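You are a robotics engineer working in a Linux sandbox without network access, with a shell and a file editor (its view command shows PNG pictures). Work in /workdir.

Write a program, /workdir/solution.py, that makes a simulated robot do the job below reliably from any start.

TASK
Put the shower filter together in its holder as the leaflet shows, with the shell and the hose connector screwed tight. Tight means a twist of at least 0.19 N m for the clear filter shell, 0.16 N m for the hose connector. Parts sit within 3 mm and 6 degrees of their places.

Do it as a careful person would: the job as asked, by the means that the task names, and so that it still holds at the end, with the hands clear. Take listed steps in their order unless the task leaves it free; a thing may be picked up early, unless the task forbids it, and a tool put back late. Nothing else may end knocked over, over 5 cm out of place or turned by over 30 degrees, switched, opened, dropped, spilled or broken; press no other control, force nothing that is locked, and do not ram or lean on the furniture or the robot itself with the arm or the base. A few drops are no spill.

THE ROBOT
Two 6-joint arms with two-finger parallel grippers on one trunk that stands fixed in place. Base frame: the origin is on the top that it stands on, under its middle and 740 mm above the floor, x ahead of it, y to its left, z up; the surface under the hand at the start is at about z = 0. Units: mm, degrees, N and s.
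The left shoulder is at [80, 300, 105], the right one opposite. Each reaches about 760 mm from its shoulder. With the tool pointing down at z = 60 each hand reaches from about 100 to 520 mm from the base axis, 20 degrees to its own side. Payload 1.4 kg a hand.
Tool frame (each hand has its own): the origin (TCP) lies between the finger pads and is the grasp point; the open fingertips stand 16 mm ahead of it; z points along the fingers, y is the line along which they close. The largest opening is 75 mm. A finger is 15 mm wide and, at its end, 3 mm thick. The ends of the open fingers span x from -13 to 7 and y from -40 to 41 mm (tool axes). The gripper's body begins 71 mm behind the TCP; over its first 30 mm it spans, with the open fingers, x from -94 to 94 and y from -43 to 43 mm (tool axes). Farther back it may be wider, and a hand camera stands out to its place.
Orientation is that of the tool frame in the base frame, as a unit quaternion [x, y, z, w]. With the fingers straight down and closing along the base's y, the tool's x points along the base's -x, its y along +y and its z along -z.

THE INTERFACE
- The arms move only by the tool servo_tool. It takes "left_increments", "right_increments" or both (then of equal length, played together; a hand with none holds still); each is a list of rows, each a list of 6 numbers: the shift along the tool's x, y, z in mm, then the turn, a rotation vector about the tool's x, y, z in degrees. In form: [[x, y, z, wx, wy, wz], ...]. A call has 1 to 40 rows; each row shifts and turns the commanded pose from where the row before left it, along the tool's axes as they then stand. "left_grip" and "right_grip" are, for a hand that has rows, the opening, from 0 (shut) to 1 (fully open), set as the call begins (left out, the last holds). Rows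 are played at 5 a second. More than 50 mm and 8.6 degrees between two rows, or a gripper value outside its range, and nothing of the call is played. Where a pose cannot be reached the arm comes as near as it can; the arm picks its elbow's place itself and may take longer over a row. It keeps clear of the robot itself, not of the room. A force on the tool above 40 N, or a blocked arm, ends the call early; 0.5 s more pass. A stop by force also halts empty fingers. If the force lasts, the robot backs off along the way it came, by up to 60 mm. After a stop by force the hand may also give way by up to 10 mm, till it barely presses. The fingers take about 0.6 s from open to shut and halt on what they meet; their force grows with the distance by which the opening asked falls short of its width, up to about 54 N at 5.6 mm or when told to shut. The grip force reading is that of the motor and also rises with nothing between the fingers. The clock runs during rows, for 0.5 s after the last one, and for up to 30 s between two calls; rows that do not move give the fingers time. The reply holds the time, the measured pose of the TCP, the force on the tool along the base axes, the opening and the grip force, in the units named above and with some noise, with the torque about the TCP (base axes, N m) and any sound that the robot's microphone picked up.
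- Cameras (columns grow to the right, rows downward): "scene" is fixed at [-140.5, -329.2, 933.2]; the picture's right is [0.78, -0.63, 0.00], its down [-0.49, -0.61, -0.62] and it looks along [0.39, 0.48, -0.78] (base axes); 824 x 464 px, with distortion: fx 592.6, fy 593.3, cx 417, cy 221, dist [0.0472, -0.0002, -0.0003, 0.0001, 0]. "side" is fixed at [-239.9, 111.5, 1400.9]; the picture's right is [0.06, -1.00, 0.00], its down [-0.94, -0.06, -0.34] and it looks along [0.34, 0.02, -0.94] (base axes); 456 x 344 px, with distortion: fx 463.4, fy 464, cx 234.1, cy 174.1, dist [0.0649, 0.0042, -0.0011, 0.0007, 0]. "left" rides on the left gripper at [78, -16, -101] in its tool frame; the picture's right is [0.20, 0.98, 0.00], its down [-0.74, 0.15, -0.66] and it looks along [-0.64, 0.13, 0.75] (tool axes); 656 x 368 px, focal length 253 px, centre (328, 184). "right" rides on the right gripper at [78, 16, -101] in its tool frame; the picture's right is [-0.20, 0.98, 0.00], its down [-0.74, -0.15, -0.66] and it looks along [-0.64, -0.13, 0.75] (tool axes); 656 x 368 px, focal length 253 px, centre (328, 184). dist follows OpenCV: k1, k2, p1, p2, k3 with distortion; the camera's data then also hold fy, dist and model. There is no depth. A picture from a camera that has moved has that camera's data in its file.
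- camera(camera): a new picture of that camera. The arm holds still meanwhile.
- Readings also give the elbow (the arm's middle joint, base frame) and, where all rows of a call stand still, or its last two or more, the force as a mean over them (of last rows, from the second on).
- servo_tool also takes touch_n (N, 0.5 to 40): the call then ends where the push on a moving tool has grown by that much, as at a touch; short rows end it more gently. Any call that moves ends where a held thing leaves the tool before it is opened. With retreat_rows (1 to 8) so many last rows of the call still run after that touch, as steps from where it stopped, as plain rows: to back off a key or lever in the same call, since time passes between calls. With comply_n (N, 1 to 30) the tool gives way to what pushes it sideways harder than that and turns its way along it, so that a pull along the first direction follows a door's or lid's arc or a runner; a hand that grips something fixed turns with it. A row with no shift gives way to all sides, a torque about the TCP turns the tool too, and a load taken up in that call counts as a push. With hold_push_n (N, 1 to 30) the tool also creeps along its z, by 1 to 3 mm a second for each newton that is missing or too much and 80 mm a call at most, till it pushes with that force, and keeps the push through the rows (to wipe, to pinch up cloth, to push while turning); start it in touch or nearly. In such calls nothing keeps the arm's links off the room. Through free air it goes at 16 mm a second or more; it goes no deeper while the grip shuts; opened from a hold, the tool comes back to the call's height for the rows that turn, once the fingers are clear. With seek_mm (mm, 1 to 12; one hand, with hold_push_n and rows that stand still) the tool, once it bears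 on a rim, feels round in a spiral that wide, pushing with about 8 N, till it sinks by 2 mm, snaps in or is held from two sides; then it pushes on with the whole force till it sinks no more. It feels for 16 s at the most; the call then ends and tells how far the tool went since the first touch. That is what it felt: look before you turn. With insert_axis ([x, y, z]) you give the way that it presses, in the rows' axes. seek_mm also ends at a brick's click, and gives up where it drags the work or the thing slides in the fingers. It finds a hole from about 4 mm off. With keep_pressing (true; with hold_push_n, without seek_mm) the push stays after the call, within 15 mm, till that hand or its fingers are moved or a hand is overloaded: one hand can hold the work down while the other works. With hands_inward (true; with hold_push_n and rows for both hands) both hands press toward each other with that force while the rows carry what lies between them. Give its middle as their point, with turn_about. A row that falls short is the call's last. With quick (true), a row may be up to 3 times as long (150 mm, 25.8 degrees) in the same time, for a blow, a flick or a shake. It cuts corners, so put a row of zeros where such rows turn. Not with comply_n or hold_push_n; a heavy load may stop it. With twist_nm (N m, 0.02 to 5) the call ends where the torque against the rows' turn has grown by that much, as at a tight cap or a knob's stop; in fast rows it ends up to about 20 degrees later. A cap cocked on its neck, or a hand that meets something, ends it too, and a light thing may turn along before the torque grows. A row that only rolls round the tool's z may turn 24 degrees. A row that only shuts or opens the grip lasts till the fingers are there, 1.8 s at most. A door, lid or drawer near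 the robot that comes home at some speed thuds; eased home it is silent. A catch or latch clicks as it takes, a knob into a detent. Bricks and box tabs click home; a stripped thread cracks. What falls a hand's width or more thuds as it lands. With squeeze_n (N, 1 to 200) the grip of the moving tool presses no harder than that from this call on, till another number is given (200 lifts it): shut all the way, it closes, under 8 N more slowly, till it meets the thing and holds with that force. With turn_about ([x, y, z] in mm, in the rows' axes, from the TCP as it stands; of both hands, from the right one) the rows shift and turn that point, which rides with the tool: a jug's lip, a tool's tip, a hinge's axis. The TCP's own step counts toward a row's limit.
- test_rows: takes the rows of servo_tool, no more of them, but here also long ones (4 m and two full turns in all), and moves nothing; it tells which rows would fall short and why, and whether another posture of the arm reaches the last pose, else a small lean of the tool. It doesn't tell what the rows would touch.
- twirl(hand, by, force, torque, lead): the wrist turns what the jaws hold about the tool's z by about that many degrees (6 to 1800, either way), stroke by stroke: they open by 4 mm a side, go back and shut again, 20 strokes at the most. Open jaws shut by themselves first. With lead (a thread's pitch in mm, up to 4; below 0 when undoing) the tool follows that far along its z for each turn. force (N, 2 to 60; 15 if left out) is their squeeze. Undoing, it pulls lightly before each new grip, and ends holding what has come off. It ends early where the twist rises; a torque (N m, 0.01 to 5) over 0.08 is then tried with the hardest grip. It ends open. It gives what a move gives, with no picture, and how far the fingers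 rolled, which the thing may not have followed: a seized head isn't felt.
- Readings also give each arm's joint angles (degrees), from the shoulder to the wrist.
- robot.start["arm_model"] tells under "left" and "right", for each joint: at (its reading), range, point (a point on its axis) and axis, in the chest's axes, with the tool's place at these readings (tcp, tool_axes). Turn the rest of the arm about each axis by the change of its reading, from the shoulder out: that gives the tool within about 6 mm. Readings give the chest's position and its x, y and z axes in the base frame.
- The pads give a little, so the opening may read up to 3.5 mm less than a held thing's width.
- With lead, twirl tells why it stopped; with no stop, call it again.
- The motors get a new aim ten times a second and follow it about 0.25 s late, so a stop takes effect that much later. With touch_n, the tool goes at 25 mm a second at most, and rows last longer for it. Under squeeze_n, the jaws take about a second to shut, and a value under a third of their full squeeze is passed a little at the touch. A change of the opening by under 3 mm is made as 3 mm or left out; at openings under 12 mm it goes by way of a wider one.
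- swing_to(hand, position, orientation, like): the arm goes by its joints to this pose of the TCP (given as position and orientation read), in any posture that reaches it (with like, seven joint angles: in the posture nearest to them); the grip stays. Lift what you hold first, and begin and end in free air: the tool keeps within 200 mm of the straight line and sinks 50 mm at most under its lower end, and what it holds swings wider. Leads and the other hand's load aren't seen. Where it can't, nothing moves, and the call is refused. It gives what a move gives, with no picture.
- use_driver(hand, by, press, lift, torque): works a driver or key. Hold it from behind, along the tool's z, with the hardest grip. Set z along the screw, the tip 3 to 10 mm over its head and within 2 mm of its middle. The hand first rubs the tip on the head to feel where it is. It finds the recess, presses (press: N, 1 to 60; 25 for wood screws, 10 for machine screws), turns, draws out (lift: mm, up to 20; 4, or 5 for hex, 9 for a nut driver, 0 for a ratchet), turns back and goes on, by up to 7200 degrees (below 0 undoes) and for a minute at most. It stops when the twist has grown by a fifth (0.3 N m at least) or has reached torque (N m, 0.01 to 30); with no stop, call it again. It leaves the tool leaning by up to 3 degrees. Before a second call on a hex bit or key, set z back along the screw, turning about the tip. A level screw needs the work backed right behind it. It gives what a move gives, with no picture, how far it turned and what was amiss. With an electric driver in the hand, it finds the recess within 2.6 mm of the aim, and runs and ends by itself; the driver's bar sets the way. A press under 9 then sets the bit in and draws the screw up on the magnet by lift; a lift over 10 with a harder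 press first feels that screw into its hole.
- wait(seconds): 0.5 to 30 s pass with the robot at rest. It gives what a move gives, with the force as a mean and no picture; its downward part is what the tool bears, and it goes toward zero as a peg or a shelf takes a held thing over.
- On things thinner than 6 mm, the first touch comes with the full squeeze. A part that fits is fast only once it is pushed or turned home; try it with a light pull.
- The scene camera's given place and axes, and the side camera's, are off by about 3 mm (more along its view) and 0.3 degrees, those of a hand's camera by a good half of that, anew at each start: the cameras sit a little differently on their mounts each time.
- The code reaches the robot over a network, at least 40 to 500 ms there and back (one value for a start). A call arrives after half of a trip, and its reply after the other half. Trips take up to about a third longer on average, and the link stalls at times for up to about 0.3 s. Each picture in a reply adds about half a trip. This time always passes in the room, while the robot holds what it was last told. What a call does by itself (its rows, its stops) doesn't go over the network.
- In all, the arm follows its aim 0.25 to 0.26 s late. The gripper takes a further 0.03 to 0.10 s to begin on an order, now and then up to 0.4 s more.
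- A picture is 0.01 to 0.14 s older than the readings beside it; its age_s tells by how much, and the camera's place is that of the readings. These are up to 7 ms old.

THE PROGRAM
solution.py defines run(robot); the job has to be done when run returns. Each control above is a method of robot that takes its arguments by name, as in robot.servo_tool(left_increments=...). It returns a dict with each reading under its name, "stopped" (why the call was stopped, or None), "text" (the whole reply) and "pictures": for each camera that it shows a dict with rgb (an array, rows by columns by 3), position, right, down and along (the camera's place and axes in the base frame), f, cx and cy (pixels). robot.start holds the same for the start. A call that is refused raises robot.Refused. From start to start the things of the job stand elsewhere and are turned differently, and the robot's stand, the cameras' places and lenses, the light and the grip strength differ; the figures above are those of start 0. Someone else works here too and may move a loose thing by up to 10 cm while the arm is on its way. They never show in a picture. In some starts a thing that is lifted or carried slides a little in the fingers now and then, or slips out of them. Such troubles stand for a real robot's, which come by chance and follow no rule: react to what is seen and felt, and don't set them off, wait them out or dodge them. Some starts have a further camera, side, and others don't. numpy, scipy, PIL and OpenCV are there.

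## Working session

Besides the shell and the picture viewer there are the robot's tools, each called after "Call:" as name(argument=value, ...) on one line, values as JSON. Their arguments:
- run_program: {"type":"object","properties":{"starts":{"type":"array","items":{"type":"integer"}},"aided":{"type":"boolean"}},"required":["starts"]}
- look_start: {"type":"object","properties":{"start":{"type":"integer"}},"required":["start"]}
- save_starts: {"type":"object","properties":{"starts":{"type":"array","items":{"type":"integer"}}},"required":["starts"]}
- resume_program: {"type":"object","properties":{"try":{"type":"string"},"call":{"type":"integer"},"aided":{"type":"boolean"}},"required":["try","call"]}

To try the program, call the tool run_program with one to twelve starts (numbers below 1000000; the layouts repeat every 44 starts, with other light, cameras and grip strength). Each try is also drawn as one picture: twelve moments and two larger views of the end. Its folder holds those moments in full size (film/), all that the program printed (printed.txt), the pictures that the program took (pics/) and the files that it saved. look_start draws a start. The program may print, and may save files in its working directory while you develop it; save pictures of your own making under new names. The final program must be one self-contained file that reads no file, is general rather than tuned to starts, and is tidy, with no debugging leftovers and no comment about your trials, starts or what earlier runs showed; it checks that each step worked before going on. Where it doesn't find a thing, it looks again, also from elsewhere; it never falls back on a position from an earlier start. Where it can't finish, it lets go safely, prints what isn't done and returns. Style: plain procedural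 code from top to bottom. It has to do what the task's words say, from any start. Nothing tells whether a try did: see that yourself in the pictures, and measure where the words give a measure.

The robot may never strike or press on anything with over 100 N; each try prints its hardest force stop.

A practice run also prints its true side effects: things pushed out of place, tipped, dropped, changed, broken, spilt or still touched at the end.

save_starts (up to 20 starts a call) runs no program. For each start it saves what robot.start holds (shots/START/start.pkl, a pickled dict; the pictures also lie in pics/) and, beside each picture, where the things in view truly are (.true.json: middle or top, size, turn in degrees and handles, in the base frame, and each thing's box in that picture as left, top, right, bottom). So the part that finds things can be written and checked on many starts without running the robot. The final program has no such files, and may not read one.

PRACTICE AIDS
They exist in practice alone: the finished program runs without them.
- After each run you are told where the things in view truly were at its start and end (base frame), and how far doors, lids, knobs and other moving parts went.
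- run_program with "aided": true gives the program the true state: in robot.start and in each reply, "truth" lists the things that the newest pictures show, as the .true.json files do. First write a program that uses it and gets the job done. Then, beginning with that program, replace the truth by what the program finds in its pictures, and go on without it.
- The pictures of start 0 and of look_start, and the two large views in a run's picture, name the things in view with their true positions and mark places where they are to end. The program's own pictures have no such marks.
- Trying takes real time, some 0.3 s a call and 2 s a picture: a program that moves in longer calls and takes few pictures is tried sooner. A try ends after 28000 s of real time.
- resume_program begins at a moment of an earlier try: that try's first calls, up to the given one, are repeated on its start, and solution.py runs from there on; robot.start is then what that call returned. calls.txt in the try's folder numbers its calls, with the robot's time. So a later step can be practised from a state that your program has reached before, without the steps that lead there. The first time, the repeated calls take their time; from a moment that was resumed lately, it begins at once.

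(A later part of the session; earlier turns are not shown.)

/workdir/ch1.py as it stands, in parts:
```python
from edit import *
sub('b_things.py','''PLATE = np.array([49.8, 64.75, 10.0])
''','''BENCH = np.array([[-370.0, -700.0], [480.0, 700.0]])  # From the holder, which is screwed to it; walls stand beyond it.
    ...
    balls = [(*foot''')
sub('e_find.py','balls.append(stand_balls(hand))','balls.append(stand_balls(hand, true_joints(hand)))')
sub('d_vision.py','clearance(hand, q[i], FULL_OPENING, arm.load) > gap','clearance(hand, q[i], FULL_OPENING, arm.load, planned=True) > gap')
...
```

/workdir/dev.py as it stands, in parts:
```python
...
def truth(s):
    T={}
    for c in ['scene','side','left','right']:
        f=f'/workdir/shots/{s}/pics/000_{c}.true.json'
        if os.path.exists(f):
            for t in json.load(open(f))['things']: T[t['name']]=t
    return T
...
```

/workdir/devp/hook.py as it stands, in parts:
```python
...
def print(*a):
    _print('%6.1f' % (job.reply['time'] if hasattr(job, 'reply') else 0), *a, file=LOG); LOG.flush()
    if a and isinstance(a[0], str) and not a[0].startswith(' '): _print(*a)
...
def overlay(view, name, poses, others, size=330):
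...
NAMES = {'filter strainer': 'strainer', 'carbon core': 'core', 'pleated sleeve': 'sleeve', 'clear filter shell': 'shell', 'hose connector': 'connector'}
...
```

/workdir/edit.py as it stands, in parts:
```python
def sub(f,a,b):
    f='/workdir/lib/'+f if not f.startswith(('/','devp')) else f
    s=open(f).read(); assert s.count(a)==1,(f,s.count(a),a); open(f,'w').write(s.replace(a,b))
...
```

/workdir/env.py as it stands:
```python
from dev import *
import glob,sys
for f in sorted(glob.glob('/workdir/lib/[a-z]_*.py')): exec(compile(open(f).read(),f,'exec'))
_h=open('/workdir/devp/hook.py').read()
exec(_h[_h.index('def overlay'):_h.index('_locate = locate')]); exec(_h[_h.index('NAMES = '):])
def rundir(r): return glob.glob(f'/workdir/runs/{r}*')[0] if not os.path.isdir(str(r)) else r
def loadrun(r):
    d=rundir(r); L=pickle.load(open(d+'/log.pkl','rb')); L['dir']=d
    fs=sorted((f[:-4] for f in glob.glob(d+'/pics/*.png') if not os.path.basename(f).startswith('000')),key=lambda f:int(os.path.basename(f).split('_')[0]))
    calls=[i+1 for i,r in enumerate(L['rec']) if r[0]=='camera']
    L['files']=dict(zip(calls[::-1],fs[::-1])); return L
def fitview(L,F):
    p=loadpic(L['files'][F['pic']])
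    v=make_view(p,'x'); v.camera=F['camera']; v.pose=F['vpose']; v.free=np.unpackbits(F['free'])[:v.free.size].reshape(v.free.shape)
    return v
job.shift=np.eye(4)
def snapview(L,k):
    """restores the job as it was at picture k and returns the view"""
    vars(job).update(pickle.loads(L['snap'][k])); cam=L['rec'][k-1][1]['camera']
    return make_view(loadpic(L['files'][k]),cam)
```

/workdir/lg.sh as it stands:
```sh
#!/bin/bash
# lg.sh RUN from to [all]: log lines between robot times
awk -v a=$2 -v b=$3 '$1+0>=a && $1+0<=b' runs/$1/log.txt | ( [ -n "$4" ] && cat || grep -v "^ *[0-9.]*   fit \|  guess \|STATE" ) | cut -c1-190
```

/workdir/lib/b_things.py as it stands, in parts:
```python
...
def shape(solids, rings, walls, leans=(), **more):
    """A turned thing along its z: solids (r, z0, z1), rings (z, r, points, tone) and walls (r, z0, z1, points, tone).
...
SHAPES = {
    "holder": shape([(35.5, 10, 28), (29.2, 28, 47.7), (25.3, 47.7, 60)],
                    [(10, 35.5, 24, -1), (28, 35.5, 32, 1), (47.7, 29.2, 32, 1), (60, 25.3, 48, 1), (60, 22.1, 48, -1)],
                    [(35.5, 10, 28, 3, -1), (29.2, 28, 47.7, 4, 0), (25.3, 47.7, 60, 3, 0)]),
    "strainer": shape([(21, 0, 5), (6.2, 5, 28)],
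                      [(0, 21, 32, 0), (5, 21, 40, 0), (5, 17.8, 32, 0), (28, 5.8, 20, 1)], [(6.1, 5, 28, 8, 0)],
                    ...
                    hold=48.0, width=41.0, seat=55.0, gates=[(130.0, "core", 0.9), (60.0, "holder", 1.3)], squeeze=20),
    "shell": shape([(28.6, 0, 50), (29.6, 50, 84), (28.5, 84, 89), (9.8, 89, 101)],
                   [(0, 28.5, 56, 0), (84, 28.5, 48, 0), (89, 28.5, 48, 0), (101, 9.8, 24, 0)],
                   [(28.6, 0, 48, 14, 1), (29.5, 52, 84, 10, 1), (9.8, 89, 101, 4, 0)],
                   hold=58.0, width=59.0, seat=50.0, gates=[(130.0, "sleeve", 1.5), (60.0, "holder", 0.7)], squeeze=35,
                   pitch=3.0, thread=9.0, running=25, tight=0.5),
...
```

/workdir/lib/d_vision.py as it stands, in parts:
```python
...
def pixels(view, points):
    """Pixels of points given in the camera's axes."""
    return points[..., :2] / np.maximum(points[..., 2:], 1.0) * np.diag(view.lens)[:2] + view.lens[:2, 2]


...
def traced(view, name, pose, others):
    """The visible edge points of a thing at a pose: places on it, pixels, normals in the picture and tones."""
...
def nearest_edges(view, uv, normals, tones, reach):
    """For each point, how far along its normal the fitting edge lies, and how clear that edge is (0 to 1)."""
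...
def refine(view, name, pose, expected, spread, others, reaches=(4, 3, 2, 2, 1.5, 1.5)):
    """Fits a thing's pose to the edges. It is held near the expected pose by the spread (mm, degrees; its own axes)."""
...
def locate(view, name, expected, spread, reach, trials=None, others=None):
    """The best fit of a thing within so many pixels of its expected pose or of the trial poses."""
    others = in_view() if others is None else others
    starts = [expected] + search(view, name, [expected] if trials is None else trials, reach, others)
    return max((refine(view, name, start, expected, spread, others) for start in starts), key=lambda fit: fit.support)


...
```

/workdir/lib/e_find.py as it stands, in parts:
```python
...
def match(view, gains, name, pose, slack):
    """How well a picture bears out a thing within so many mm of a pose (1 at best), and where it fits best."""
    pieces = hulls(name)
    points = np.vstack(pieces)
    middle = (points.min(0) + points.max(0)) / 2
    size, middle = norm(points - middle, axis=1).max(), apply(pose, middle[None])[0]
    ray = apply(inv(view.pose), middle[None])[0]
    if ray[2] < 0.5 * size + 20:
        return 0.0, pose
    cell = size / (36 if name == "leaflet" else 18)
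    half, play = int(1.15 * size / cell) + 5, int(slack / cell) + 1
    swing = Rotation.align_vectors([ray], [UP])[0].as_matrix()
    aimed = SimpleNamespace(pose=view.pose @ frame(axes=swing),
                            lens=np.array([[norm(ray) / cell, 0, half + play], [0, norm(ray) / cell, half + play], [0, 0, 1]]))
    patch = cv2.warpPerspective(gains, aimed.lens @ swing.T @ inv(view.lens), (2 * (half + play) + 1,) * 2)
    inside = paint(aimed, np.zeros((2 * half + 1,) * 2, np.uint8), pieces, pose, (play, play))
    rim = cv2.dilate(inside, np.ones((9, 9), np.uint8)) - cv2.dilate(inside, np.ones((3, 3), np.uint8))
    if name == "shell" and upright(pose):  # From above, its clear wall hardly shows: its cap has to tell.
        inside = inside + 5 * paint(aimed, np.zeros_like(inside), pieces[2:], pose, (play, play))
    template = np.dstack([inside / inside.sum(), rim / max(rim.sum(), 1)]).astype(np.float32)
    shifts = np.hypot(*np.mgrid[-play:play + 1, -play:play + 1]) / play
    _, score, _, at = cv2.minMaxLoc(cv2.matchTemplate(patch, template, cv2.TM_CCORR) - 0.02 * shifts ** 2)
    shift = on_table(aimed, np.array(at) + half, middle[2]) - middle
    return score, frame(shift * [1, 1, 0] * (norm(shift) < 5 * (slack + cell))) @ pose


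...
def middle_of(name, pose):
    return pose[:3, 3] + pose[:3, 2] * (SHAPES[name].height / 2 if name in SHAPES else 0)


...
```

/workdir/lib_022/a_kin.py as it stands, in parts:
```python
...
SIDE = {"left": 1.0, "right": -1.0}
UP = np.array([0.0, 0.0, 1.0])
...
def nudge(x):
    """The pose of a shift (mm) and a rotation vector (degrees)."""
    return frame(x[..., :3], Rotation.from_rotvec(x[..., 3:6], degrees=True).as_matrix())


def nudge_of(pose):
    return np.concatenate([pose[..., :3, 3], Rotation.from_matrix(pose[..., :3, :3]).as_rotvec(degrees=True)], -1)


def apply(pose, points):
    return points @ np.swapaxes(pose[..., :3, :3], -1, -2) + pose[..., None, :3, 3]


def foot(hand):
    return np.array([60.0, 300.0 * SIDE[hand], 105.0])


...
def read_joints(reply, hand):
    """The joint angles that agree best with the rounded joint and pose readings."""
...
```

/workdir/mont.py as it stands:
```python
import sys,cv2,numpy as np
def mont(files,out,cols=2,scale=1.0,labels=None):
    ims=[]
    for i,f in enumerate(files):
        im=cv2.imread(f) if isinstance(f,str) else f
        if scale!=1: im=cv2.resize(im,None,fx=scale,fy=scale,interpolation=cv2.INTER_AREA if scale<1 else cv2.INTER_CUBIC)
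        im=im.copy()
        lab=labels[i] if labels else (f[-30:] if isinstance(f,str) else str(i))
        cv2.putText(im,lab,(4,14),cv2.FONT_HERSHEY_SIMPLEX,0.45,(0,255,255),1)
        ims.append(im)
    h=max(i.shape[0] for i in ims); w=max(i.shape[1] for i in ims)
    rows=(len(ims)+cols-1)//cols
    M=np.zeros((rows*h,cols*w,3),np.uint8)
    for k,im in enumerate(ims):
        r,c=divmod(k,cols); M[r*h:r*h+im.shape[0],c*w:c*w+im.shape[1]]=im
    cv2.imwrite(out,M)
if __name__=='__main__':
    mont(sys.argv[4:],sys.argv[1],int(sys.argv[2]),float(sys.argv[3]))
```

```bash
cd /workdir && grep -c swing_to runs/*/calls.txt | grep -v ":0"; cat > w4.py <<'E'
from env import *
for r in sorted(glob.glob('runs/*')):
    if not os.path.exists(r+'/log.pkl'): continue
    try: L=pickle.load(open(r+'/log.pkl','rb'))
    except Exception: continue
    if not isinstance(L,dict) or 'rec' not in L: continue
    for i,(k,kw,o) in enumerate(L['rec']):
        if k=='swing_to':
            h=kw['hand']; print(r,i+1,kw['position'],o[h+'_position'],o['time'],L['rec'][i-1][2].get('time'), (read_joints(o,h)-read_joints(L['rec'][i-1][2],h)).round(2) if h+'_position' in L['rec'][i-1][2] else '')
E
python3 w4.py; ./lg.sh 023_start36 400 700 | grep -v "see_part" | cut -c1-150 | head -70
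```

```text
runs/015_start3/calls.txt:2
 404.3   detect shell pic 167 ['left'] 0.55 (array([295., 394.,  50.]), array([0., 0., 1.])) [([298.0, 394.0, 51.0], 0)]
 404.3  plan shell left 20 True 3 upright
 404.3   >> take ['shell'] call 167
 424.5   >> seat ['left'] call 179
 431.4    off [ 5.78 -6.69 32.5 ] tilt [ 0.4 -0.4]
 438.4    trimmed [ 0.08 -0.7  -2.46]
 438.4    off [-0.23 -0.11 -2.71] tilt [ 0.5 -0.5]
 441.4    dip [257.5  90.6 122. ] 122.0 [-0.46, 0.45, -0.7]
 443.7    low [-1.7  2.2 -1.9] 104.7 [1.21, -1.41, 0.37]
 445.7    low [-1.8  1.4 -2. ] 87.3 [1.4, -1.13, 0.34]
 447.8    low [-2.   2.2 -1.4] 70.0 [0.25, -0.91, 0.41]
 447.8    off [-3.12  3.14  2.06] tilt [-0.8  0.4]
 458.5    trimmed [-0.37  0.01  1.15]
 458.5    off [-1.13  0.31  1.25] tilt [-1.   0.7]
 467.2    trimmed [ 0.11 -0.36  1.38]
 467.2    off [-1.08  0.22  1.62] tilt [-1.   0.7]
 478.0    trimmed [-0.27 -0.13  1.92]
 478.0    off [-0.66  0.14  2.03] tilt [-1.1  0.7]
 481.0    dip [258.   91.4  60. ] 52.0 [-1.74, 1.9, 6.52]
 485.1    started [255.8  91.   60. ] [0.03, 0.02, 0.04]
 487.5    dip [256.9  89.9  69.7] 71.00123644454187 [0.76, -0.67, -1.41]
 494.0    dip [257.8  90.9  68.9] 69.0 [-0.74, 0.96, -1.29]
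 494.0    off [-1.9   0.91  2.06] tilt [ 1.2 -1.7]
 500.2    trimmed [0.39 0.   0.52]
 500.2    off [0.1  0.1  0.44] tilt [ 0.4 -0.4]
 503.2    dip [257.1  92.9  59.8] 52.0 [-1.66, 2.09, 5.53]
 507.5    started [255.3  93.2  59. ] [-0.01, -0.01, 0.03]
 509.9    dip [256.1  92.2  70.1] 69.97965599602023 [0.76, -0.93, -1.06]
 516.5    dip [255.8  93.   69.2] 69.0 [-0.19, 0.47, -0.49]
 516.5    off [-3.41  2.79  2.84] tilt [ 0.3 -1.1]
 533.5    trimmed [ 0.67 -0.02 -0.17]
 533.5    off [ 1.13  0.16 -0.17] tilt [-0.  -1.6]
 544.3    trimmed [-0.17  0.12 -0.09]
 544.3    off [ 0.25 -0.08 -0.16] tilt [ 0.  -1.7]
 547.4    dip [260.4  92.5  59.7] 52.0 [-1.95, 2.16, 4.71]
 551.6    started [255.5  90.1  57.3] [-0.01, 0.0, 0.02]
 554.0    dip [256.9  89.1  69.2] 68.30537603536767 [0.96, -0.7, -0.68]
 560.5    dip [261.2  92.5  70.4] 69.0 [-0.21, 0.39, -0.15]
 560.5    off [2.12 1.75 5.66] tilt [ 0.4 -0.6]
 564.6    trimmed [ 0.18 -0.18  0.67]
 564.6    off [-0.63  0.54  0.92] tilt [ 1.7 -0.9]
 574.8    trimmed [ 0.14 -0.1   2.42]
 574.8    off [-1.92  1.29  2.72] tilt [ 1.5 -1.8]
 593.0    trimmed [ 0.26 -0.79 -0.57]
 593.0    off [ 0.54 -1.02 -0.75] tilt [ 0.4 -0.3]
 597.7    trimmed [-0.06  0.15 -1.02]
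 597.7    off [ 0.2  -0.17 -1.05] tilt [ 0.4 -0.4]
 600.7    dip [257.2  91.9  60.2] 52.0 [-2.14, 2.12, 6.38]
 604.8    started [256.3  94.4  59.9] [-0.01, -0.04, 0.01]
 607.2    dip [257.1  93.4  69.6] 70.94074162494303 [0.76, -0.32, -1.3]
 613.6    dip [257.8  91.8  71.1] 69.0 [-0.48, 0.44, -0.49]
 613.6    off [-4.18  2.08  4.8 ] tilt [ 1.  -1.9]
 619.7    trimmed [-0.29  0.05  2.34]
 619.7    off [-0.21  0.06  2.26] tilt [-0.1 -0.1]
 622.8    dip [257.9  93.6  61.3] 52.0 [-2.04, 1.72, 5.05]
 627.0    started [259.3  90.6  62. ] [-0.04, 0.05, 0.06]
 629.4    dip [260.6  89.6  71.6] 73.0495477395844 [0.62, -0.32, -1.46]
 636.1    dip [257.5  92.3  70.7] 69.0 [-0.7, 0.5, -1.24]
 636.1    off [0.13 1.64 3.5 ] tilt [ 0.8 -0.5]
 638.8    trimmed [-0.31  0.22  1.33]
 638.8    off [ 0.28 -0.07  1.3 ] tilt [ 1.2 -0.4]
 641.9    dip [259.   90.9  60.2] 52.0 [-1.87, 3.15, 5.8]
 646.1    started [258.6  88.2  61.4] [0.0, 0.1, 0.04]
 648.6    dip [260.   87.7  71.1] 72.44457441725913 [0.72, -0.43, -1.05]
 655.0    dip [258.7  91.   68. ] 69.0 [-0.9, 0.74, -1.36]
 655.0 Trouble: the shell does not go onto the holder
 655.0   >> recover [] call 289
 661.7   >> put_down ['left'] call 291
 673.4    dip [296.5 398.8  -0.3] -7.0 [-3.58, -1.72, 5.61]
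 673.4   >> let_go ['left'] call 295
```

```bash
cd /workdir && cat > st.py <<'E'
import pickle,sys,glob,re,numpy as np
for r in sorted(sum([glob.glob('runs/'+a+'*') for a in sys.argv[2:]],[])):
    L=pickle.load(open(r+'/log.pkl','rb')); lines=open(r+'/log.txt').read().split('\n')
    times=[o.get('time') for _,_,o in L['rec']]
    end=[t for o in L['rec'] for t in o[2].get('truth',[]) if 'shell' in t['name']]
    if not end: continue
    c=np.array(end[-1]['centre'][:2])
    for n,l in enumerate(lines):
        if '   started' in l:
            t=float(l.split()[0]); i=min((k for k in range(len(times)) if times[k]),key=lambda k:abs(times[k]-t))
            z=float(re.findall(r'\[(.*?)\]',l)[0].split()[2]); name='shell' if z<100 else 'connector'
            if name!=sys.argv[1]: continue
            row=[]
            for k in (i-2,i-1,i,i+1):
                T=[x for x in L['rec'][k][2].get('truth',[]) if name in x['name']]
                row.append('%3d %3d %3d t%d y%4d'%(*(np.array(T[0]['centre'])-[*c,0]),T[0]['tilt'],T[0]['yaw']) if T else '        -         ')
            held='let_go' in lines[n+2]
            f=L['rec'][i-1][2]; h='left' if 'left_increments' in L['rec'][i][1] else 'right'
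            print(r[5:].ljust(12),'HELD' if held else 'no  ',' | '.join(row),f.get(h+'_mean force'))
E
python3 st.py shell 019 021 022 023
```

```text
019_start7   HELD  -2  -2 116 t1 y 120 |   0   0 110 t0 y 120 |   0   0 109 t0 y  43 |   0   0 109 t0 y  44 [-2.26, 5.25, 3.88]
021_start1   no    -3 -251 117 t2 y  62 |  -3 -251 113 t2 y  62 |  -3 -253 114 t2 y -17 |  -3 -252 120 t3 y -17 [-1.01, 2.09, 3.42]
021_start1   no    -4 -250 115 t1 y  62 |  -3 -250 113 t1 y  62 |  -1 -253 113 t1 y -17 |  -1 -253 123 t3 y -17 [-1.55, 3.29, 1.97]
021_start1   no    -1 -251 115 t2 y  63 |  -1 -251 113 t1 y  63 |   1 -251 113 t2 y -16 |   1 -251 124 t3 y -16 [-1.61, 3.46, 1.75]
021_start1   no    -3 -251 116 t3 y  62 |  -3 -251 114 t2 y  62 |  -4 -253 113 t2 y -17 |  -4 -253 120 t3 y -17 [-1.64, 3.9, 3.12]
021_start1   no    -3 -251 117 t1 y  63 |  -1 -253 113 t1 y  63 |  -1 -253 113 t1 y -16 |  -1 -253 120 t2 y -16 [-1.23, 3.83, 1.38]
021_start1   no    -4 -252 114 t2 y  62 |  -3 -253 113 t2 y  62 |  -4 -254 113 t1 y -17 |  -4 -254 119 t2 y -17 [-1.02, 3.48, 2.61]
021_start1   no    -1 -250 115 t2 y  59 |  -1 -250 113 t1 y  59 |  -4 -254 113 t2 y -20 |  -4 -253 119 t3 y -20 [-1.07, 2.22, 3.08]
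021_start1   no    -1 -250 118 t2 y  61 |  -1 -251 113 t1 y  61 |  -5 -254 113 t2 y -18 |  -5 -253 121 t3 y -18 [-1.42, 4.07, 3.17]
021_start1   no     1 -252 116 t1 y  62 |   1 -252 113 t1 y  62 |  -5 -255 113 t1 y -18 |  -5 -254 124 t2 y -18 [-1.31, 3.43, 2.07]
021_start1   no    -3 -250 117 t1 y  61 |  -2 -251 112 t5 y  61 |  -7 -251 111 t4 y -18 |  -7 -250 123 t4 y -18 [-2.69, 5.26, 2.33]
021_start1   no     0 -252 115 t2 y  61 |   0 -252 113 t2 y  61 |  -4 -253 113 t2 y -18 |  -4 -253 125 t4 y -18 [-1.97, 4.68, 1.87]
021_start1   no    -1 -253 116 t2 y  61 |  -1 -253 113 t2 y  61 |  -4 -254 114 t2 y -18 |  -4 -254 125 t3 y -18 [-1.93, 4.85, 1.49]
021_start4   no     2   2 117 t1 y 157 |   3   3 112 t1 y 157 |   6   3 113 t1 y  78 |   6   3 121 t2 y  78 [-2.18, -2.74, 4.7]
021_start4   HELD   2   2 115 t1 y 157 |   0   2 111 t3 y 160 |   0   0 109 t0 y  82 |   0   0 109 t0 y  82 [-1.43, -2.36, 3.81]
021_start6   HELD   1  -1 115 t0 y  59 |   0   0 110 t0 y  59 |   0   0 109 t0 y -19 |   0   0 109 t0 y -19 [-1.63, 2.68, 4.04]
022_start1   no     4   1 115 t1 y -93 |   5   2 112 t2 y -93 |   4  -6 113 t1 y-173 |   3  -7 123 t3 y-173 [-2.53, -1.56, 6.76]
022_start1   HELD   3   1 122 t1 y -93 |   4   2 111 t5 y -93 |   0   0 109 t0 y-171 |   0   0 109 t0 y-171 [-3.13, -1.66, 5.58]
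022_start10  HELD   5  -4 121 t2 y 139 |   5  -4 111 t3 y 139 |   0   0 109 t0 y  59 |   0   0 109 t0 y  59 [-1.12, 0.96, 2.56]
022_start11  HELD   1   1 120 t2 y 177 |   1   2 111 t3 y 177 |   0   0 109 t0 y  99 |   0   0 109 t0 y  99 [-0.8, -1.32, 1.57]
022_start13  no     3  -1 120 t1 y  47 |   3  -1 111 t4 y  51 |   0  -2 111 t2 y -28 |   0  -2 121 t2 y -28 [-2.92, 2.52, 4.0]
022_start13  HELD   3  -2 120 t1 y  51 |   2  -2 111 t4 y  53 |   0   0 109 t0 y -25 |   0   0 109 t0 y -25 [-2.1, 1.14, 1.59]
022_start5   no     4   0 120 t1 y -35 |   6   1 111 t4 y -35 |   4  -3 113 t1 y-114 |   4  -2 121 t3 y-114 [-2.31, 0.29, 4.37]
022_start5   HELD   5  -1 118 t2 y -34 |   4   0 111 t5 y -36 |   0   0 109 t0 y-113 |   0   0 109 t0 y-113 [-3.57, 0.28, 5.33]
022_start9   no     2  -2 120 t0 y  57 |   2  -3 111 t4 y  55 |  -1  -2 111 t3 y -24 |  -2  -1 120 t3 y -24 [-1.89, 3.24, 4.61]
022_start9   HELD   1  -2 118 t2 y  56 |   2  -2 111 t4 y  56 |   0   0 109 t0 y -23 |   0   0 109 t0 y -23 [-2.11, 2.98, 4.75]
023_start12  no     3  -1 116 t1 y 129 |   4  -2 112 t2 y 129 |   3  -6 113 t1 y  50 |   2  -5 120 t3 y  50 [-1.4, 0.59, 4.77]
023_start12  no     4  -2 118 t2 y 129 |   5  -3 111 t3 y 129 |  -1  -2 111 t3 y  49 |  -2  -1 121 t3 y  49 [-1.68, 1.56, 4.59]
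023_start12  HELD   6  -3 118 t3 y 129 |   5  -4 111 t4 y 129 |   0   0 109 t0 y  51 |   0   0 109 t0 y  51 [-1.63, 1.15, 3.38]
023_start14  HELD   0   1 120 t2 y-149 |   0   0 110 t0 y-149 |   0   0 109 t0 y 132 |   0   0 109 t0 y 132 [-2.26, 1.2, 0.74]
023_start16  HELD   0  -3 120 t0 y 119 |   2  -2 111 t4 y 118 |   0   0 109 t0 y  38 |   0   0 109 t0 y  38 [-1.67, 2.27, 3.91]
023_start17  no     2  -1 118 t2 y 113 |   2  -1 113 t1 y 113 |   2  -4 113 t2 y  33 |   1  -4 123 t3 y  33 [-1.25, 1.75, 3.17]
023_start17  no     3  -2 117 t1 y 113 |   3  -2 113 t0 y 113 |   1  -5 113 t2 y  33 |   1  -5 122 t3 y  33 [-0.92, 1.37, 3.87]
023_start17  no     3  -2 120 t1 y 113 |   4  -3 113 t1 y 113 |   3  -4 113 t2 y  34 |   3  -4 121 t3 y  34 [-2.35, 3.77, 2.81]
023_start17  HELD   2  -2 119 t1 y 113 |   1  -2 111 t2 y 112 |   0   0 109 t0 y  33 |   0   0 109 t0 y  33 [-2.32, 3.98, 2.94]
023_start36  no     4  -3 120 t0 y  69 |   5  -4 112 t3 y  69 |  -1  -5 111 t3 y -11 |  -1  -4 121 t3 y -11 [-1.74, 1.9, 6.52]
023_start36  no     5  -4 118 t2 y  68 |   5  -3 111 t4 y  68 |  -1  -2 111 t3 y -10 |  -2  -2 122 t4 y  -9 [-1.66, 2.09, 5.53]
023_start36  no     5  -4 118 t3 y  71 |   5  -5 111 t5 y  70 |   0  -2 111 t3 y  -6 |   0  -2 123 t2 y  -6 [-1.95, 2.16, 4.71]
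023_start36  no     3  -3 117 t1 y  73 |   3  -3 112 t2 y  73 |  -2  -3 111 t4 y  -7 |  -2  -2 121 t4 y  -7 [-2.14, 2.12, 6.38]
023_start36  no     7  -4 120 t1 y  72 |   8  -4 112 t3 y  72 |   1  -7 113 t1 y  -7 |   1  -7 122 t3 y  -7 [-2.04, 1.72, 5.05]
023_start36  no     7  -5 119 t2 y  72 |   7  -5 111 t4 y  72 |   1  -7 113 t0 y  -7 |   1  -6 122 t2 y  -7 [-1.87, 3.15, 5.8]
023_start36  HELD   2  -2 121 t2 y  74 |   2  -3 111 t4 y  74 |   0   0 109 t0 y  -5 |   0   0 109 t0 y  -5 [-1.56, 1.81, 4.49]
023_start38  HELD   1   1 120 t2 y  16 |   3   1 111 t3 y  16 |   0   0 109 t0 y -63 |   0   0 109 t0 y -63 [-2.17, -0.83, 3.97]
023_start42  no     3  -2 120 t1 y  68 |   3  -2 113 t1 y  68 |   3  -4 113 t2 y -12 |   3  -4 118 t2 y -12 [-1.66, 3.01, 2.45]
023_start42  no     2  -2 118 t1 y  68 |   2  -2 113 t1 y  68 |   0  -5 113 t2 y -12 |   0  -5 118 t3 y -12 [-1.06, 2.09, 3.18]
023_start42  no     4  -2 120 t1 y  68 |   4  -2 113 t1 y  68 |   3  -4 113 t2 y -12 |   3  -4 117 t2 y -12 [-1.4, 3.06, 2.82]
023_start42  HELD   2  -2 119 t0 y  67 |   2  -2 111 t3 y  67 |   0   0 109 t0 y -12 |   0   0 109 t0 y -12 [-1.97, 3.05, 1.97]
```

```bash
cd /workdir && cat > bi.py <<'E'
from env import *
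import collections
acc=collections.defaultdict(list)
for r in sorted(sum([glob.glob('runs/'+a+'*') for a in sys.argv[1:]],[])):
    L=pickle.load(open(r+'/log.pkl','rb'))
    st=[t for o in L['rec'] for t in o[2].get('truth',[]) if 'shell' in t['name']]
    if not st or abs(st[-1]['centre'][2]-101)>1: continue
    c=np.array(st[-1]['centre'][:2])+[0.4,0]
    by=collections.defaultdict(dict)
    for F in L['fits']: by[F['pic']].setdefault((F['caller'],F['name']),F)
    row=collections.defaultdict(list)
    for k,d in by.items():
        ld=[F for (cl,n),F in d.items() if cl=='see_load']; H=d.get(('sight_holder','holder'))
        if not ld or H is None: continue
        F=ld[0]; name=F['name']; h=F['camera']
        T=[t for t in L['rec'][k-1][2].get('truth',[]) if NAMES.get(t['name'])==name]
        if not T: continue
        out=np.r_[c,0]-foot(h); out[2]=0; out/=norm(out); B=np.array([out,np.cross(UP,out)*SIDE[h],UP])
        est=middle_of(name,F['pose'])-F['others']['holder'][:3,3]
        direct=inv(F['vpose'])@F['pose']; hv=inv(H['vpose'])@H['pose']
        est2=H['pose'][:3,:3]@middle_of(name,inv(hv)@direct)
        tru=np.array(T[0]['centre'])-[*c,0]
        key=(name,'high' if F['pose'][2,3]>110 and name in('shell','sleeve') else 'low')
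        row[key].append(np.r_[B@(tru-est),B@(tru-est2),T[0]['tilt'],np.degrees(np.arccos(F['pose'][2,2]))])
    for key,v in row.items(): acc[key].append((r[5:],len(v),np.mean(v,0)))
for key in sorted(acc):
    a=np.array([x[2] for x in acc[key]]); print(key,'true-est (out, side, up) mean',a.mean(0).round(1),'sd',a.std(0).round(1))
    if key[0]=='shell' and key[1]=='low':
        for x in acc[key]: print('    ',x[0],x[1],x[2].round(1))
E
python3 bi.py 021 022 023
```

```text
('connector', 'low') true-est (out, side, up) mean [-1.6 -1.1  2.2 -1.8 -0.7  3.1  2.2  1.1] sd [0.5 1.  0.7 0.7 0.8 0.8 0.7 0.5]
('core', 'low') true-est (out, side, up) mean [-0.8 -0.7  1.5 -0.8 -0.6  1.4  8.8  0.7] sd [ 1.9  0.5  1.4  2.   0.4  1.5 25.8  0.4]
('shell', 'high') true-est (out, side, up) mean [ 0.2 -1.3  1.3  0.1 -0.9  1.5  1.   0.8] sd [1.1 0.9 1.  0.8 0.5 1.  0.4 0.3]
('shell', 'low') true-est (out, side, up) mean [ 1.2 -0.1  1.2  1.  -0.3  1.4  1.3  0.8] sd [1.2 0.5 0.5 1.2 0.5 0.4 0.5 0.4]
     021_start4 9 [ 1.5 -0.3  1.   1.1 -0.6  1.2  0.8  0.9]
     021_start6 2 [ 2.6 -0.2  0.4  2.5 -0.5  0.9  0.5  0.6]
     022_start1 4 [ 2.2  0.5  0.6  1.8 -0.   0.8  1.   0.4]
     022_start10 5 [2.  0.3 1.2 1.3 0.1 1.8 1.6 0.8]
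     022_start11 3 [ 0.8 -0.4  1.4  0.6 -1.   1.8  1.7  0.5]
     022_start13 7 [ 2.3 -0.3  1.   2.3 -0.6  1.2  2.1  1.4]
     022_start5 6 [ 1.  -0.2  1.6  1.  -0.2  1.3  1.   1.3]
     022_start9 7 [ 1.4 -0.1  1.4  1.3 -0.7  1.4  1.3  0.9]
     023_start12 10 [ 1.8  0.1  1.1  1.6 -0.4  1.1  1.8  0.9]
     023_start14 3 [-1.5 -0.5  1.5 -1.8 -0.4  2.   1.3  0.5]
     023_start16 2 [-1.3 -1.6  2.1 -1.5 -1.3  2.1  0.5  1.4]
     023_start17 8 [1.5 0.5 0.7 0.9 0.3 1.2 1.1 0.4]
     023_start36 20 [2.6 0.3 0.8 2.5 0.1 0.9 2.  1.4]
     023_start38 3 [-0.2  0.2  2.1 -0.1  0.4  2.1  2.   0.5]
     023_start42 11 [1.7 0.5 0.9 1.4 0.4 1.2 0.9 0.6]
('sleeve', 'high') true-est (out, side, up) mean [ 0.1 -0.9  0.1 -0.2 -0.5  0.7  1.8  0.8] sd [1.7 0.4 1.7 1.7 0.3 2.  0.6 0.3]
('sleeve', 'low') true-est (out, side, up) mean [ 0.8 -0.1 -0.2  0.6 -0.3 -0.3  2.4  0.4] sd [1.8 0.4 1.9 1.9 0.3 1.8 0.9 0.3]
('strainer', 'low') true-est (out, side, up) mean [-0.1 -0.2  0.7 -0.3 -0.2  0.8  0.8  0.7] sd [0.3 0.3 0.3 0.4 0.2 0.3 0.4 0.3]
```

```bash
cd /workdir && python3 st.py connector 019 021 022 023; cat ov.py; ./lg.sh 023_start36 476 479 all; ./lg.sh 023_start14 0 2000 all | grep -B6 "started" | grep "see_load shell" | tail -2;  ./lg.sh 022_start13 0 2000 all | grep -B6 "started" | grep "see_load shell" | tail -1
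```

```text
019_start7   HELD  -4   1 176 t3 y  17 |   0   0 165 t0 y  17 |   0   0 165 t0 y -60 |   0   0 165 t0 y -60 [1.09, 2.15, 1.89]
021_start4   HELD  -1  -4 174 t1 y -79 |   0  -3 169 t1 y -79 |   0   0 165 t0 y-160 |   0   0 165 t0 y-160 [-1.13, -0.96, 2.48]
021_start6   no    -5  -3 175 t2 y  40 |  -5  -4 169 t2 y  41 |  -2   2 169 t1 y -38 |  -4   3 182 t3 y -38 [-1.45, 2.05, 4.95]
021_start6   HELD  -3   0 174 t1 y  53 |   0   0 165 t0 y  54 |   0   0 165 t0 y -24 |   0   0 165 t0 y -24 [-1.2, 3.01, 0.07]
022_start1   HELD  -4  -3 181 t4 y -63 |   0   0 165 t0 y -63 |   0   0 165 t0 y-142 |   0   0 165 t0 y-142 [-1.15, 0.32, 0.72]
022_start10  HELD  -3   1 179 t2 y  69 |   0   0 165 t0 y  70 |   0   0 165 t0 y  -7 |   0   0 165 t0 y  -7 [-1.4, 1.78, 1.55]
022_start11  no    -1  -4 180 t3 y -90 |  -1  -4 169 t2 y -91 |  -3  -2 168 t4 y-170 |  -4  -4 180 t6 y-171 [-0.93, -0.9, 2.06]
022_start11  HELD  -1  -4 177 t3 y -91 |   0  -2 167 t2 y -91 |   0   0 165 t0 y-170 |   0   0 165 t0 y-170 [0.1, -0.25, 1.86]
022_start13  HELD  -3   0 177 t1 y-125 |  -1   0 168 t1 y-125 |   0   0 165 t0 y 157 |   0   0 165 t0 y 157 [-0.47, 1.25, 0.6]
022_start5   HELD  -5  -1 181 t3 y 138 |   0   0 165 t0 y 140 |   0   0 165 t0 y  62 |   0   0 165 t0 y  62 [-0.55, 1.11, 0.98]
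022_start9   HELD  -3   3 176 t3 y  47 |   0   0 165 t0 y  47 |   0   0 165 t0 y -33 |   0   0 165 t0 y -33 [-1.13, 2.06, 2.64]
023_start12  no    -5   0 179 t3 y -78 |  -4  -3 169 t4 y -77 |  -5   2 169 t3 y-155 |  -7   3 183 t7 y-155 [-1.44, 2.08, 4.72]
023_start12  HELD  -3   0 180 t2 y -71 |   0   0 165 t0 y -68 |   0   0 165 t0 y-144 |   0   0 165 t0 y-143 [-0.38, 2.33, 1.85]
023_start14  HELD  -2   2 176 t1 y 160 |   0   0 165 t0 y 160 |   0   0 165 t0 y  82 |   0   0 165 t0 y  82 [-1.93, 2.29, -0.04]
023_start16  no    -1  -4 180 t2 y -24 |   1  -7 169 t1 y -23 |   1  -7 170 t1 y-102 |   0  -5 182 t3 y-101 [-1.42, 2.38, 2.29]
023_start17  HELD  -3  -4 178 t1 y-121 |   0   0 165 t0 y-120 |   0   0 165 t0 y 163 |   0   0 165 t0 y 163 [-1.67, -2.04, 1.74]
023_start36  HELD  -4   2 178 t2 y  87 |   0   0 165 t0 y  87 |   0   0 165 t0 y   7 |   0   0 165 t0 y   7 [-0.13, 2.34, 1.99]
023_start38  HELD  -4  -3 181 t3 y 106 |  -1  -1 167 t1 y 106 |   0   0 165 t0 y  27 |   0   0 165 t0 y  27 [-0.25, -0.12, 0.96]
023_start42  no    -4  -8 181 t4 y-117 |  -2  -6 169 t3 y-116 |  -3  -1 167 t5 y 165 |  -5  -3 180 t7 y 165 [-0.67, -0.92, 1.93]
023_start42  HELD  -2  -5 181 t5 y-101 |   0  -3 168 t3 y-100 |   0   0 165 t0 y-177 |   0   0 165 t0 y-177 [-0.76, -0.05, 0.13]
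from env import *
L=loadrun(sys.argv[1]); ims=[];lab=[]
for k in map(int,sys.argv[2:]):
    F=L['fits'][k]; v=fitview(L,F)
    ims.append(overlay(v,F['name'],[F['pose']],F['others'],380)); lab.append(f"{k} {F['name']} {F['support']:.2f}")
mont(ims,'v/a.png',4,labels=lab)
 478.0    trimmed [-0.27 -0.13  1.92]
 478.0   fit 230 pic 207 left sight_holder holder sup 0.40 118 [-0.3 -0.  -0.2  0.1  0.1 -0. ] at [257.6  92.2  -0.2]
 478.0   fit 231 pic 207 left see_load shell sup 0.27 114 [-0.5 -0.2  0.  -0.1  0.1 -0. ] at [259.4  91.   68.7]
 478.0   fit 232 pic 207 left see_load shell sup 0.27 114 [-0.5 -0.2  0.  -0.1  0.2 -0. ] at [259.3  91.   68.7]
 478.0    off [-0.66  0.14  2.03] tilt [-1.1  0.7]
 740.2   fit 368 pic 344 left see_load shell sup 0.23 117 [-0.2  0.   0.  -0.   0.1  0. ] at [307.2  38.3  68. ]
 740.2   fit 369 pic 344 left see_load shell sup 0.24 117 [-0.2  0.   0.  -0.   0.1  0. ] at [307.2  38.3  68. ]
 661.9   fit 266 pic 268 left see_load shell sup 0.36 115 [-0.   0.  -0.1 -0.   0.1  0. ] at [291.3  38.7  69. ]
```

```bash
cd /workdir && cat > ov2.py <<'E'
from env import *
ims=[];lab=[]
for a in sys.argv[1:]:
    r,k=a.split(':'); L=loadrun('runs/'+r); F=L['fits'][int(k)]; v=fitview(L,F)
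    ims.append(overlay(v,F['name'],[F['pose']],F['others'],620)); lab.append(f"{a} {F['name']} {F['support']:.2f}")
mont(ims,'v/a.png',3,labels=lab)
E
python3 ov2.py 023_start36:231 023_start14:368 022_start13:266
```

```text
(no output)
```

View /workdir/v/a.png

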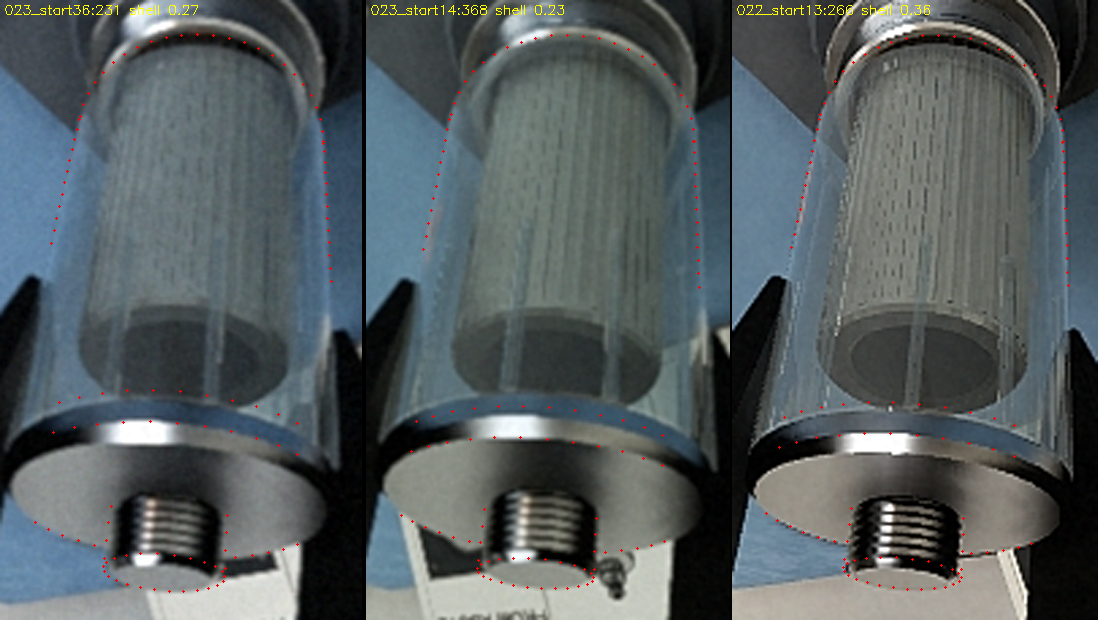

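```bash
cd /workdir && cat > pf.py <<'E'
from env import *
# rectified side views of the shell (plane through the axis, facing the camera)
ims=[];lab=[];C=[]
name=sys.argv[1]
for r in sorted(glob.glob('runs/02[123]*')):
    L=loadrun(r)
    for k,F in enumerate(L['fits']):
        if F['name']!=name or F['support']<0.25 or F['camera'] not in SIDE: continue
        eye=(inv(F['pose'])@F['vpose'])[:3,3]; zc=float(sys.argv[2])
        el=np.degrees(np.arctan2(eye[2]-zc,np.hypot(*eye[:2]))); d=np.hypot(np.hypot(*eye[:2]),eye[2]-zc)
        if abs(el)<float(sys.argv[3]) and d<190: C.append((d,r,k,el))
C.sort(); seen=set()
for d,r,k,el in C:
    if r in seen: continue
    seen.add(r); L=loadrun(r); F=L['fits'][k]; v=fitview(L,F); eye=(inv(F['pose'])@F['vpose'])[:3,3]
    side=np.cross(UP,eye); side/=norm(side)
    X,Z=np.meshgrid(np.arange(-34,34,1/6),np.arange(zc+22,zc-22,-1/6))
    P=X[...,None]*side+Z[...,None]*UP
    uv=pixels(v,apply(inv(v.pose)@F['pose'],P.reshape(-1,3))).reshape(*X.shape,2).astype(np.float32)
    im=cv2.remap(v.rgb[...,::-1].copy(),uv,None,cv2.INTER_CUBIC)
    for x in range(-30,31,10):
        for z in range(int(zc-20)//5*5,int(zc+21),5): cv2.circle(im,(int((x+34)*6),int((zc+22-z)*6)),1,(0,0,255),-1)
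    ims.append(im); lab.append(f'{r[5:]} {k} d{d:.0f} el{el:.0f}')
    if len(ims)==9: break
mont(ims,'v/a.png',3,labels=lab)
E
python3 pf.py shell 85 12
```

```text
(no output)
```

View /workdir/v/a.png

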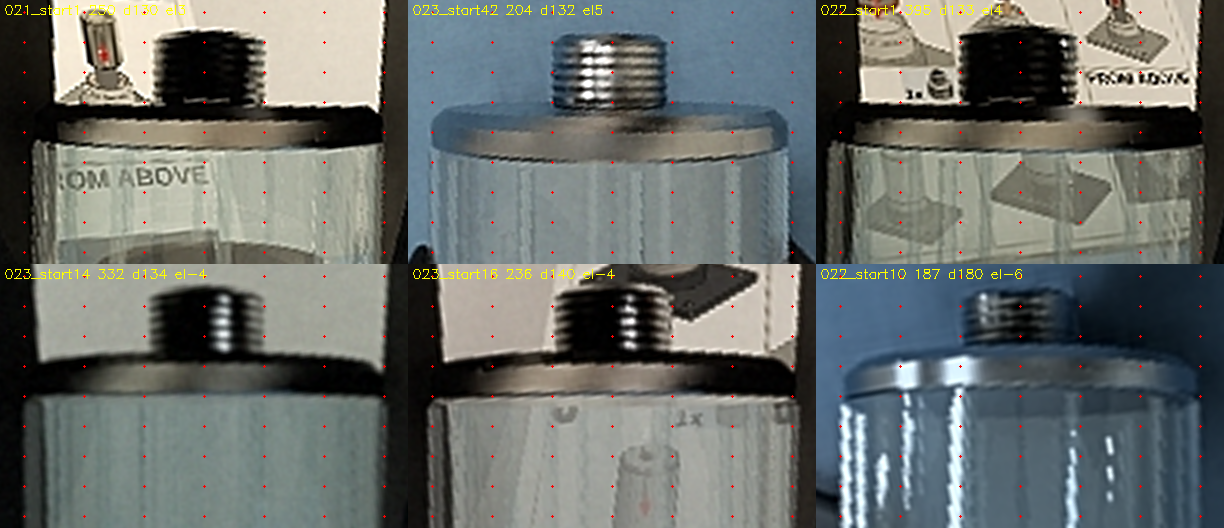

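```bash
cd /workdir && python3 -c "
from dev import *
for k,t in truth(0).items(): print(k,t.get('size'),t['centre'])" && cat > bu.py <<'E'
from env import *
def gather(name,runs,callers,minsup=0.2,step=1):
    D=[]
    for r in sorted(sum([glob.glob('runs/'+a+'*') for a in runs],[])):
        L=loadrun(r); seen=set()
        st=[t for o in L['rec'] for t in o[2].get('truth',[]) if 'shell' in t['name']]
        c=np.array(st[-1]['centre'][:2])+[0.4,0] if st and abs(st[-1]['centre'][2]-101)<1 else None
        H={F['pic']:F for F in L['fits'] if F['caller']=='sight_holder'}
        for F in L['fits']:
            if F['name']!=name or F['caller'] not in callers or F['support']<minsup or F['camera'] not in SIDE or F['pic'] in seen: continue
            if norm(F['vpose'][:3,3]-F['pose'][:3,3])>260: continue
            seen.add(F['pic'])
            if len(seen)%step: continue
            T=[t for t in L['rec'][F['pic']-1][2].get('truth',[]) if NAMES.get(t['name'])==name]
            D.append(SimpleNamespace(F=F,v=fitview(L,F),run=r[5:],pose=F['pose'],true=np.array(T[0]['centre'])-[*c,0] if T and c is not None and F['pic'] in H else None,c=c,H=H.get(F['pic'])))
    return D
def bundle(name,D,rounds=6,fixed=()):
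    S=SHAPES[name]
    for it in range(rounds):
        n=2*len(S.rings)+len(S.walls); A=np.zeros((n,n)); b=np.zeros(n); W=np.zeros(n); N=np.zeros(n); sup=[]
        for d in D:
            F=d.F; fit=refine(d.v,name,d.pose,F['expected'],F['spread'],F['others'],(2.5,2,1.5)); d.pose=fit.pose; sup.append(fit.support)
            pl,uv,nr,t=traced(d.v,name,d.pose,F['others'])
            if len(uv)<15: continue
            s,w=nearest_edges(d.v,uv,nr,t,1.5); w=w/(1+(s/.6)**2)**2
            seen=inv(d.v.pose)@d.pose; rr=np.hypot(*pl[:,:2].T)
            J=lambda dp:((pixels(d.v,apply(seen,pl+.01*dp))-uv)*nr).sum(1)/.01
            jr,jz=J(pl*[1,1,0]/rr[:,None]),J(UP); Js=np.zeros((n,len(uv))); used=np.zeros(len(uv),bool)
            for i,(z,r,_,_) in enumerate(S.rings):
                m=(abs(pl[:,2]-z)<1e-6)&(abs(rr-r)<1e-6); Js[2*i]=jz*m; Js[2*i+1]=jr*m; used|=m; W[2*i]+=w[m].sum(); N[2*i]+=m.sum()
            for i,(r,z0,z1,_,_) in enumerate(S.walls):
                m=~used&(abs(rr-r)<1e-6)&(pl[:,2]>z0)&(pl[:,2]<z1); k=2*len(S.rings)+i; Js[k]=jr*m; W[k]+=w[m].sum(); N[k]+=m.sum()
            Jp=((pixels(d.v,apply(seen@nudge(.01*np.eye(6)),pl))-uv)*nr).sum(-1)/.01
            prior=np.diag(np.asarray(F['spread'],float)**-2)
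            App=inv((Jp*w)@Jp.T+prior); Asp=(Js*w)@Jp.T
            A+=(Js*w)@Js.T-Asp@App@Asp.T; b+=(Js*w)@s-Asp@App@((Jp*w)@s-prior@nudge_of(inv(F['expected'])@d.pose))
        reg=np.full(n,8.0); reg[list(fixed)]=1e7
        x=1.5*np.linalg.solve(A+np.diag(reg),b)
        S.rings=[(round(z+x[2*i],2),round(r+x[2*i+1],2),c,t) for i,(z,r,c,t) in enumerate(S.rings)]
        S.walls=[(round(r+x[2*len(S.rings)+i],2),*o) for i,(r,*o) in enumerate(S.walls)]
        print(it,'sup %.3f'%np.mean(sup),[(float(z),float(r)) for z,r,_,_ in S.rings],[float(w[0]) for w in S.walls])
    print('weights',(W/np.maximum(N,1))[N>0].round(2))
def bias(name,D):
    import collections
    rows=collections.defaultdict(list)
    for d in D:
        F=d.F
        if d.true is None or F['caller']!='see_load': continue
        fit=locate(d.v,name,F['expected'],F['spread'],F['reach'],F['trials'],F['others'])
        h=F['camera']; out=np.r_[d.c,0]-foot(h); out[2]=0; out/=norm(out); B=np.array([out,np.cross(UP,out)*SIDE[h],UP])
        rows[d.run].append(np.r_[B@(d.true-middle_of(name,fit.pose)+F['others']['holder'][:3,3]),fit.support])
    a=np.array([np.mean(v,0) for v in rows.values()]); print('bias',a.mean(0).round(2),'sd',a.std(0).round(2),'out',a[:,0].round(1))
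if __name__=='__main__':
    D=gather('shell',['021','022','023'],('see_load','see_seated','fit_on_table'),0.22,2); print(len(D))
    bias('shell',D)
    S=SHAPES['shell']
    S.solids=[(28.6,0,50),(29.6,50,83.5),(28.7,83.5,87.4),(26.8,87.4,89.2),(9.4,89.2,100.3),(8.2,100.3,101.3)]
    S.rings=[(0,28.5,56,0),(83.5,28.7,48,0),(87.4,28.7,48,0),(89.2,26.8,48,0),(100.3,9.4,20,0),(101.3,8.2,20,0)]
    S.walls=[(28.6,0,48,14,1),(29.5,52,83,10,1),(9.4,90,100,4,0)]
    _h=hidden
    def hidden(p,e,s,g): return _h(p,e,[(r-.5,z0+.5*(z0<1),z1-.5) for r,z0,z1 in s] if s is S.solids and g<0 else s,g)
    bundle('shell',D,8,fixed=[0]); bias('shell',D)
E
time OMP_NUM_THREADS=1 python3 bu.py
```

```text
filter strainer [42.0, 42.0, 28.0] [359.0, 153.0, 14.0]
carbon core [26.0, 26.0, 75.0] [296.0, 243.0, 38.0]
pleated sleeve [41.0, 41.0, 75.0] [206.0, 249.0, 38.0]
clear filter shell [59.0, 59.0, 101.0] [288.0, 506.0, 29.0]
hose connector [30.0, 30.0, 36.0] [245.0, -168.0, 18.0]
leaflet [420.0, 193.0, 265.0] [518.0, 42.0, 133.0]
245
bias [ 0.86 -0.35  1.11  0.28] sd [1.01 0.41 0.52 0.02] out [ 1.6  0.4  2.2  1.6  0.9  1.7  0.4  0.9  1.  -1.5 -0.7  1.1  2.2 -0.1  1.1]
0 sup 0.279 [(-0.0, 28.82), (83.71, 28.82), (87.49, 28.96), (89.5, 27.0), (100.46, 9.47), (101.5, 8.16)] [28.87, 29.44, 9.39]
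1 sup 0.333 [(0.0, 28.98), (83.6, 28.86), (87.3, 29.03), (89.35, 27.03), (100.28, 9.5), (101.3, 8.1)] [28.96, 29.33, 9.35]
2 sup 0.358 [(0.0, 29.07), (83.56, 28.88), (87.21, 29.05), (89.28, 27.05), (100.17, 9.52), (101.2, 8.09)] [29.01, 29.33, 9.31]
3 sup 0.367 [(0.0, 29.12), (83.51, 28.91), (87.13, 29.07), (89.19, 27.07), (100.06, 9.53), (101.1, 8.09)] [29.04, 29.33, 9.28]
4 sup 0.373 [(0.0, 29.16), (83.47, 28.94), (87.05, 29.08), (89.12, 27.08), (99.97, 9.54), (101.02, 8.09)] [29.07, 29.33, 9.27]
5 sup 0.376 [(0.0, 29.19), (83.43, 28.97), (86.98, 29.09), (89.06, 27.09), (99.89, 9.55), (100.95, 8.09)] [29.1, 29.33, 9.26]
6 sup 0.378 [(0.0, 29.22), (83.39, 29.01), (86.92, 29.1), (88.99, 27.1), (99.82, 9.55), (100.87, 8.08)] [29.12, 29.33, 9.25]
7 sup 0.381 [(0.0, 29.25), (83.35, 29.04), (86.86, 29.12), (88.93, 27.12), (99.76, 9.55), (100.8, 8.07)] [29.15, 29.33, 9.25]
weights [0.34 0.38 0.46 0.46 0.22 0.36 0.38 0.33]
bias [-0.08 -0.38  0.92  0.37] sd [0.7  0.43 0.38 0.05] out [ 0.4 -0.5  0.2 -0.4 -0.8 -0.  -0.8 -0.1  0.2 -0.6 -0.7  0.9  1.2 -1.1  1. ]
real	0m29.784s
user	0m27.371s
sys	0m2.227s
```

```bash
cd /workdir && cat > ch2.py <<'E'
from edit import *
sub('b_things.py','''    "shell": shape([(28.6, 0, 50), (29.6, 50, 84), (28.5, 84, 89), (9.8, 89, 101)],
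                   [(0, 28.5, 56, 0), (84, 28.5, 48, 0), (89, 28.5, 48, 0), (101, 9.8, 24, 0)],
                   [(28.6, 0, 48, 14, 1), (29.5, 52, 84, 10, 1), (9.8, 89, 101, 4, 0)],
''','''    "shell": shape([(29.1, 0, 83.5), (29, 83.5, 87), (27, 87, 89), (9.2, 89, 100), (8, 100, 101)],
                   [(0, 29.2, 56, 0), (83.5, 29, 48, 0), (87, 29.1, 48, 0), (89, 27.1, 48, 0), (99.9, 9.5, 20, 0), (101, 8.1, 20, 0)],
                   [(29.15, 0, 48, 14, 1), (29.35, 52, 83, 10, 1), (9.3, 90, 100, 4, 0)],
''')
sub('e_find.py','pieces[2:], pose','pieces[1:], pose')
E
python3 ch2.py; python3 pf.py connector 18 45; ./lg.sh 023_start42 0 2000 all | grep "see_load connector" | sed -n '6p'; ./lg.sh 023_start12 0 2000 all | grep "see_load connector" | sed -n '6p';  ./lg.sh 022_start13 0 2000 all | grep "see_load connector" | sed -n '6p'
```

```text
 943.2   fit 303 pic 365 right see_load connector sup 0.42 93 [-0.6  0.   0.2  0.   0.4 -0. ] at [301.1 -61.8 159.9]
 859.3   fit 280 pic 338 left see_load connector sup 0.59 95 [ 0.1 -0.  -0.  -0.  -0.2 -0. ] at [255.6  89.  159.4]
1057.2   fit 290 pic 429 left see_load connector sup 0.60 87 [-0.2 -0.   0.2  0.1 -0.   0. ] at [291.6  38.8 158.3]
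```

```bash
cd /workdir && cp v/a.png v/b.png && python3 ov2.py 023_start42:303 023_start12:280 022_start13:290 && python3 -c "
import cv2,numpy as np
a,b=cv2.imread('v/a.png'),cv2.imread('v/b.png'); s=1230/a.shape[1]; a=cv2.resize(a,None,fx=s,fy=s); b=cv2.resize(b,(a.shape[1],int(b.shape[0]*a.shape[1]/b.shape[1])))
cv2.imwrite('v/a.png',np.vstack([a,b[:530]]))"
```

```text
(no output)
```

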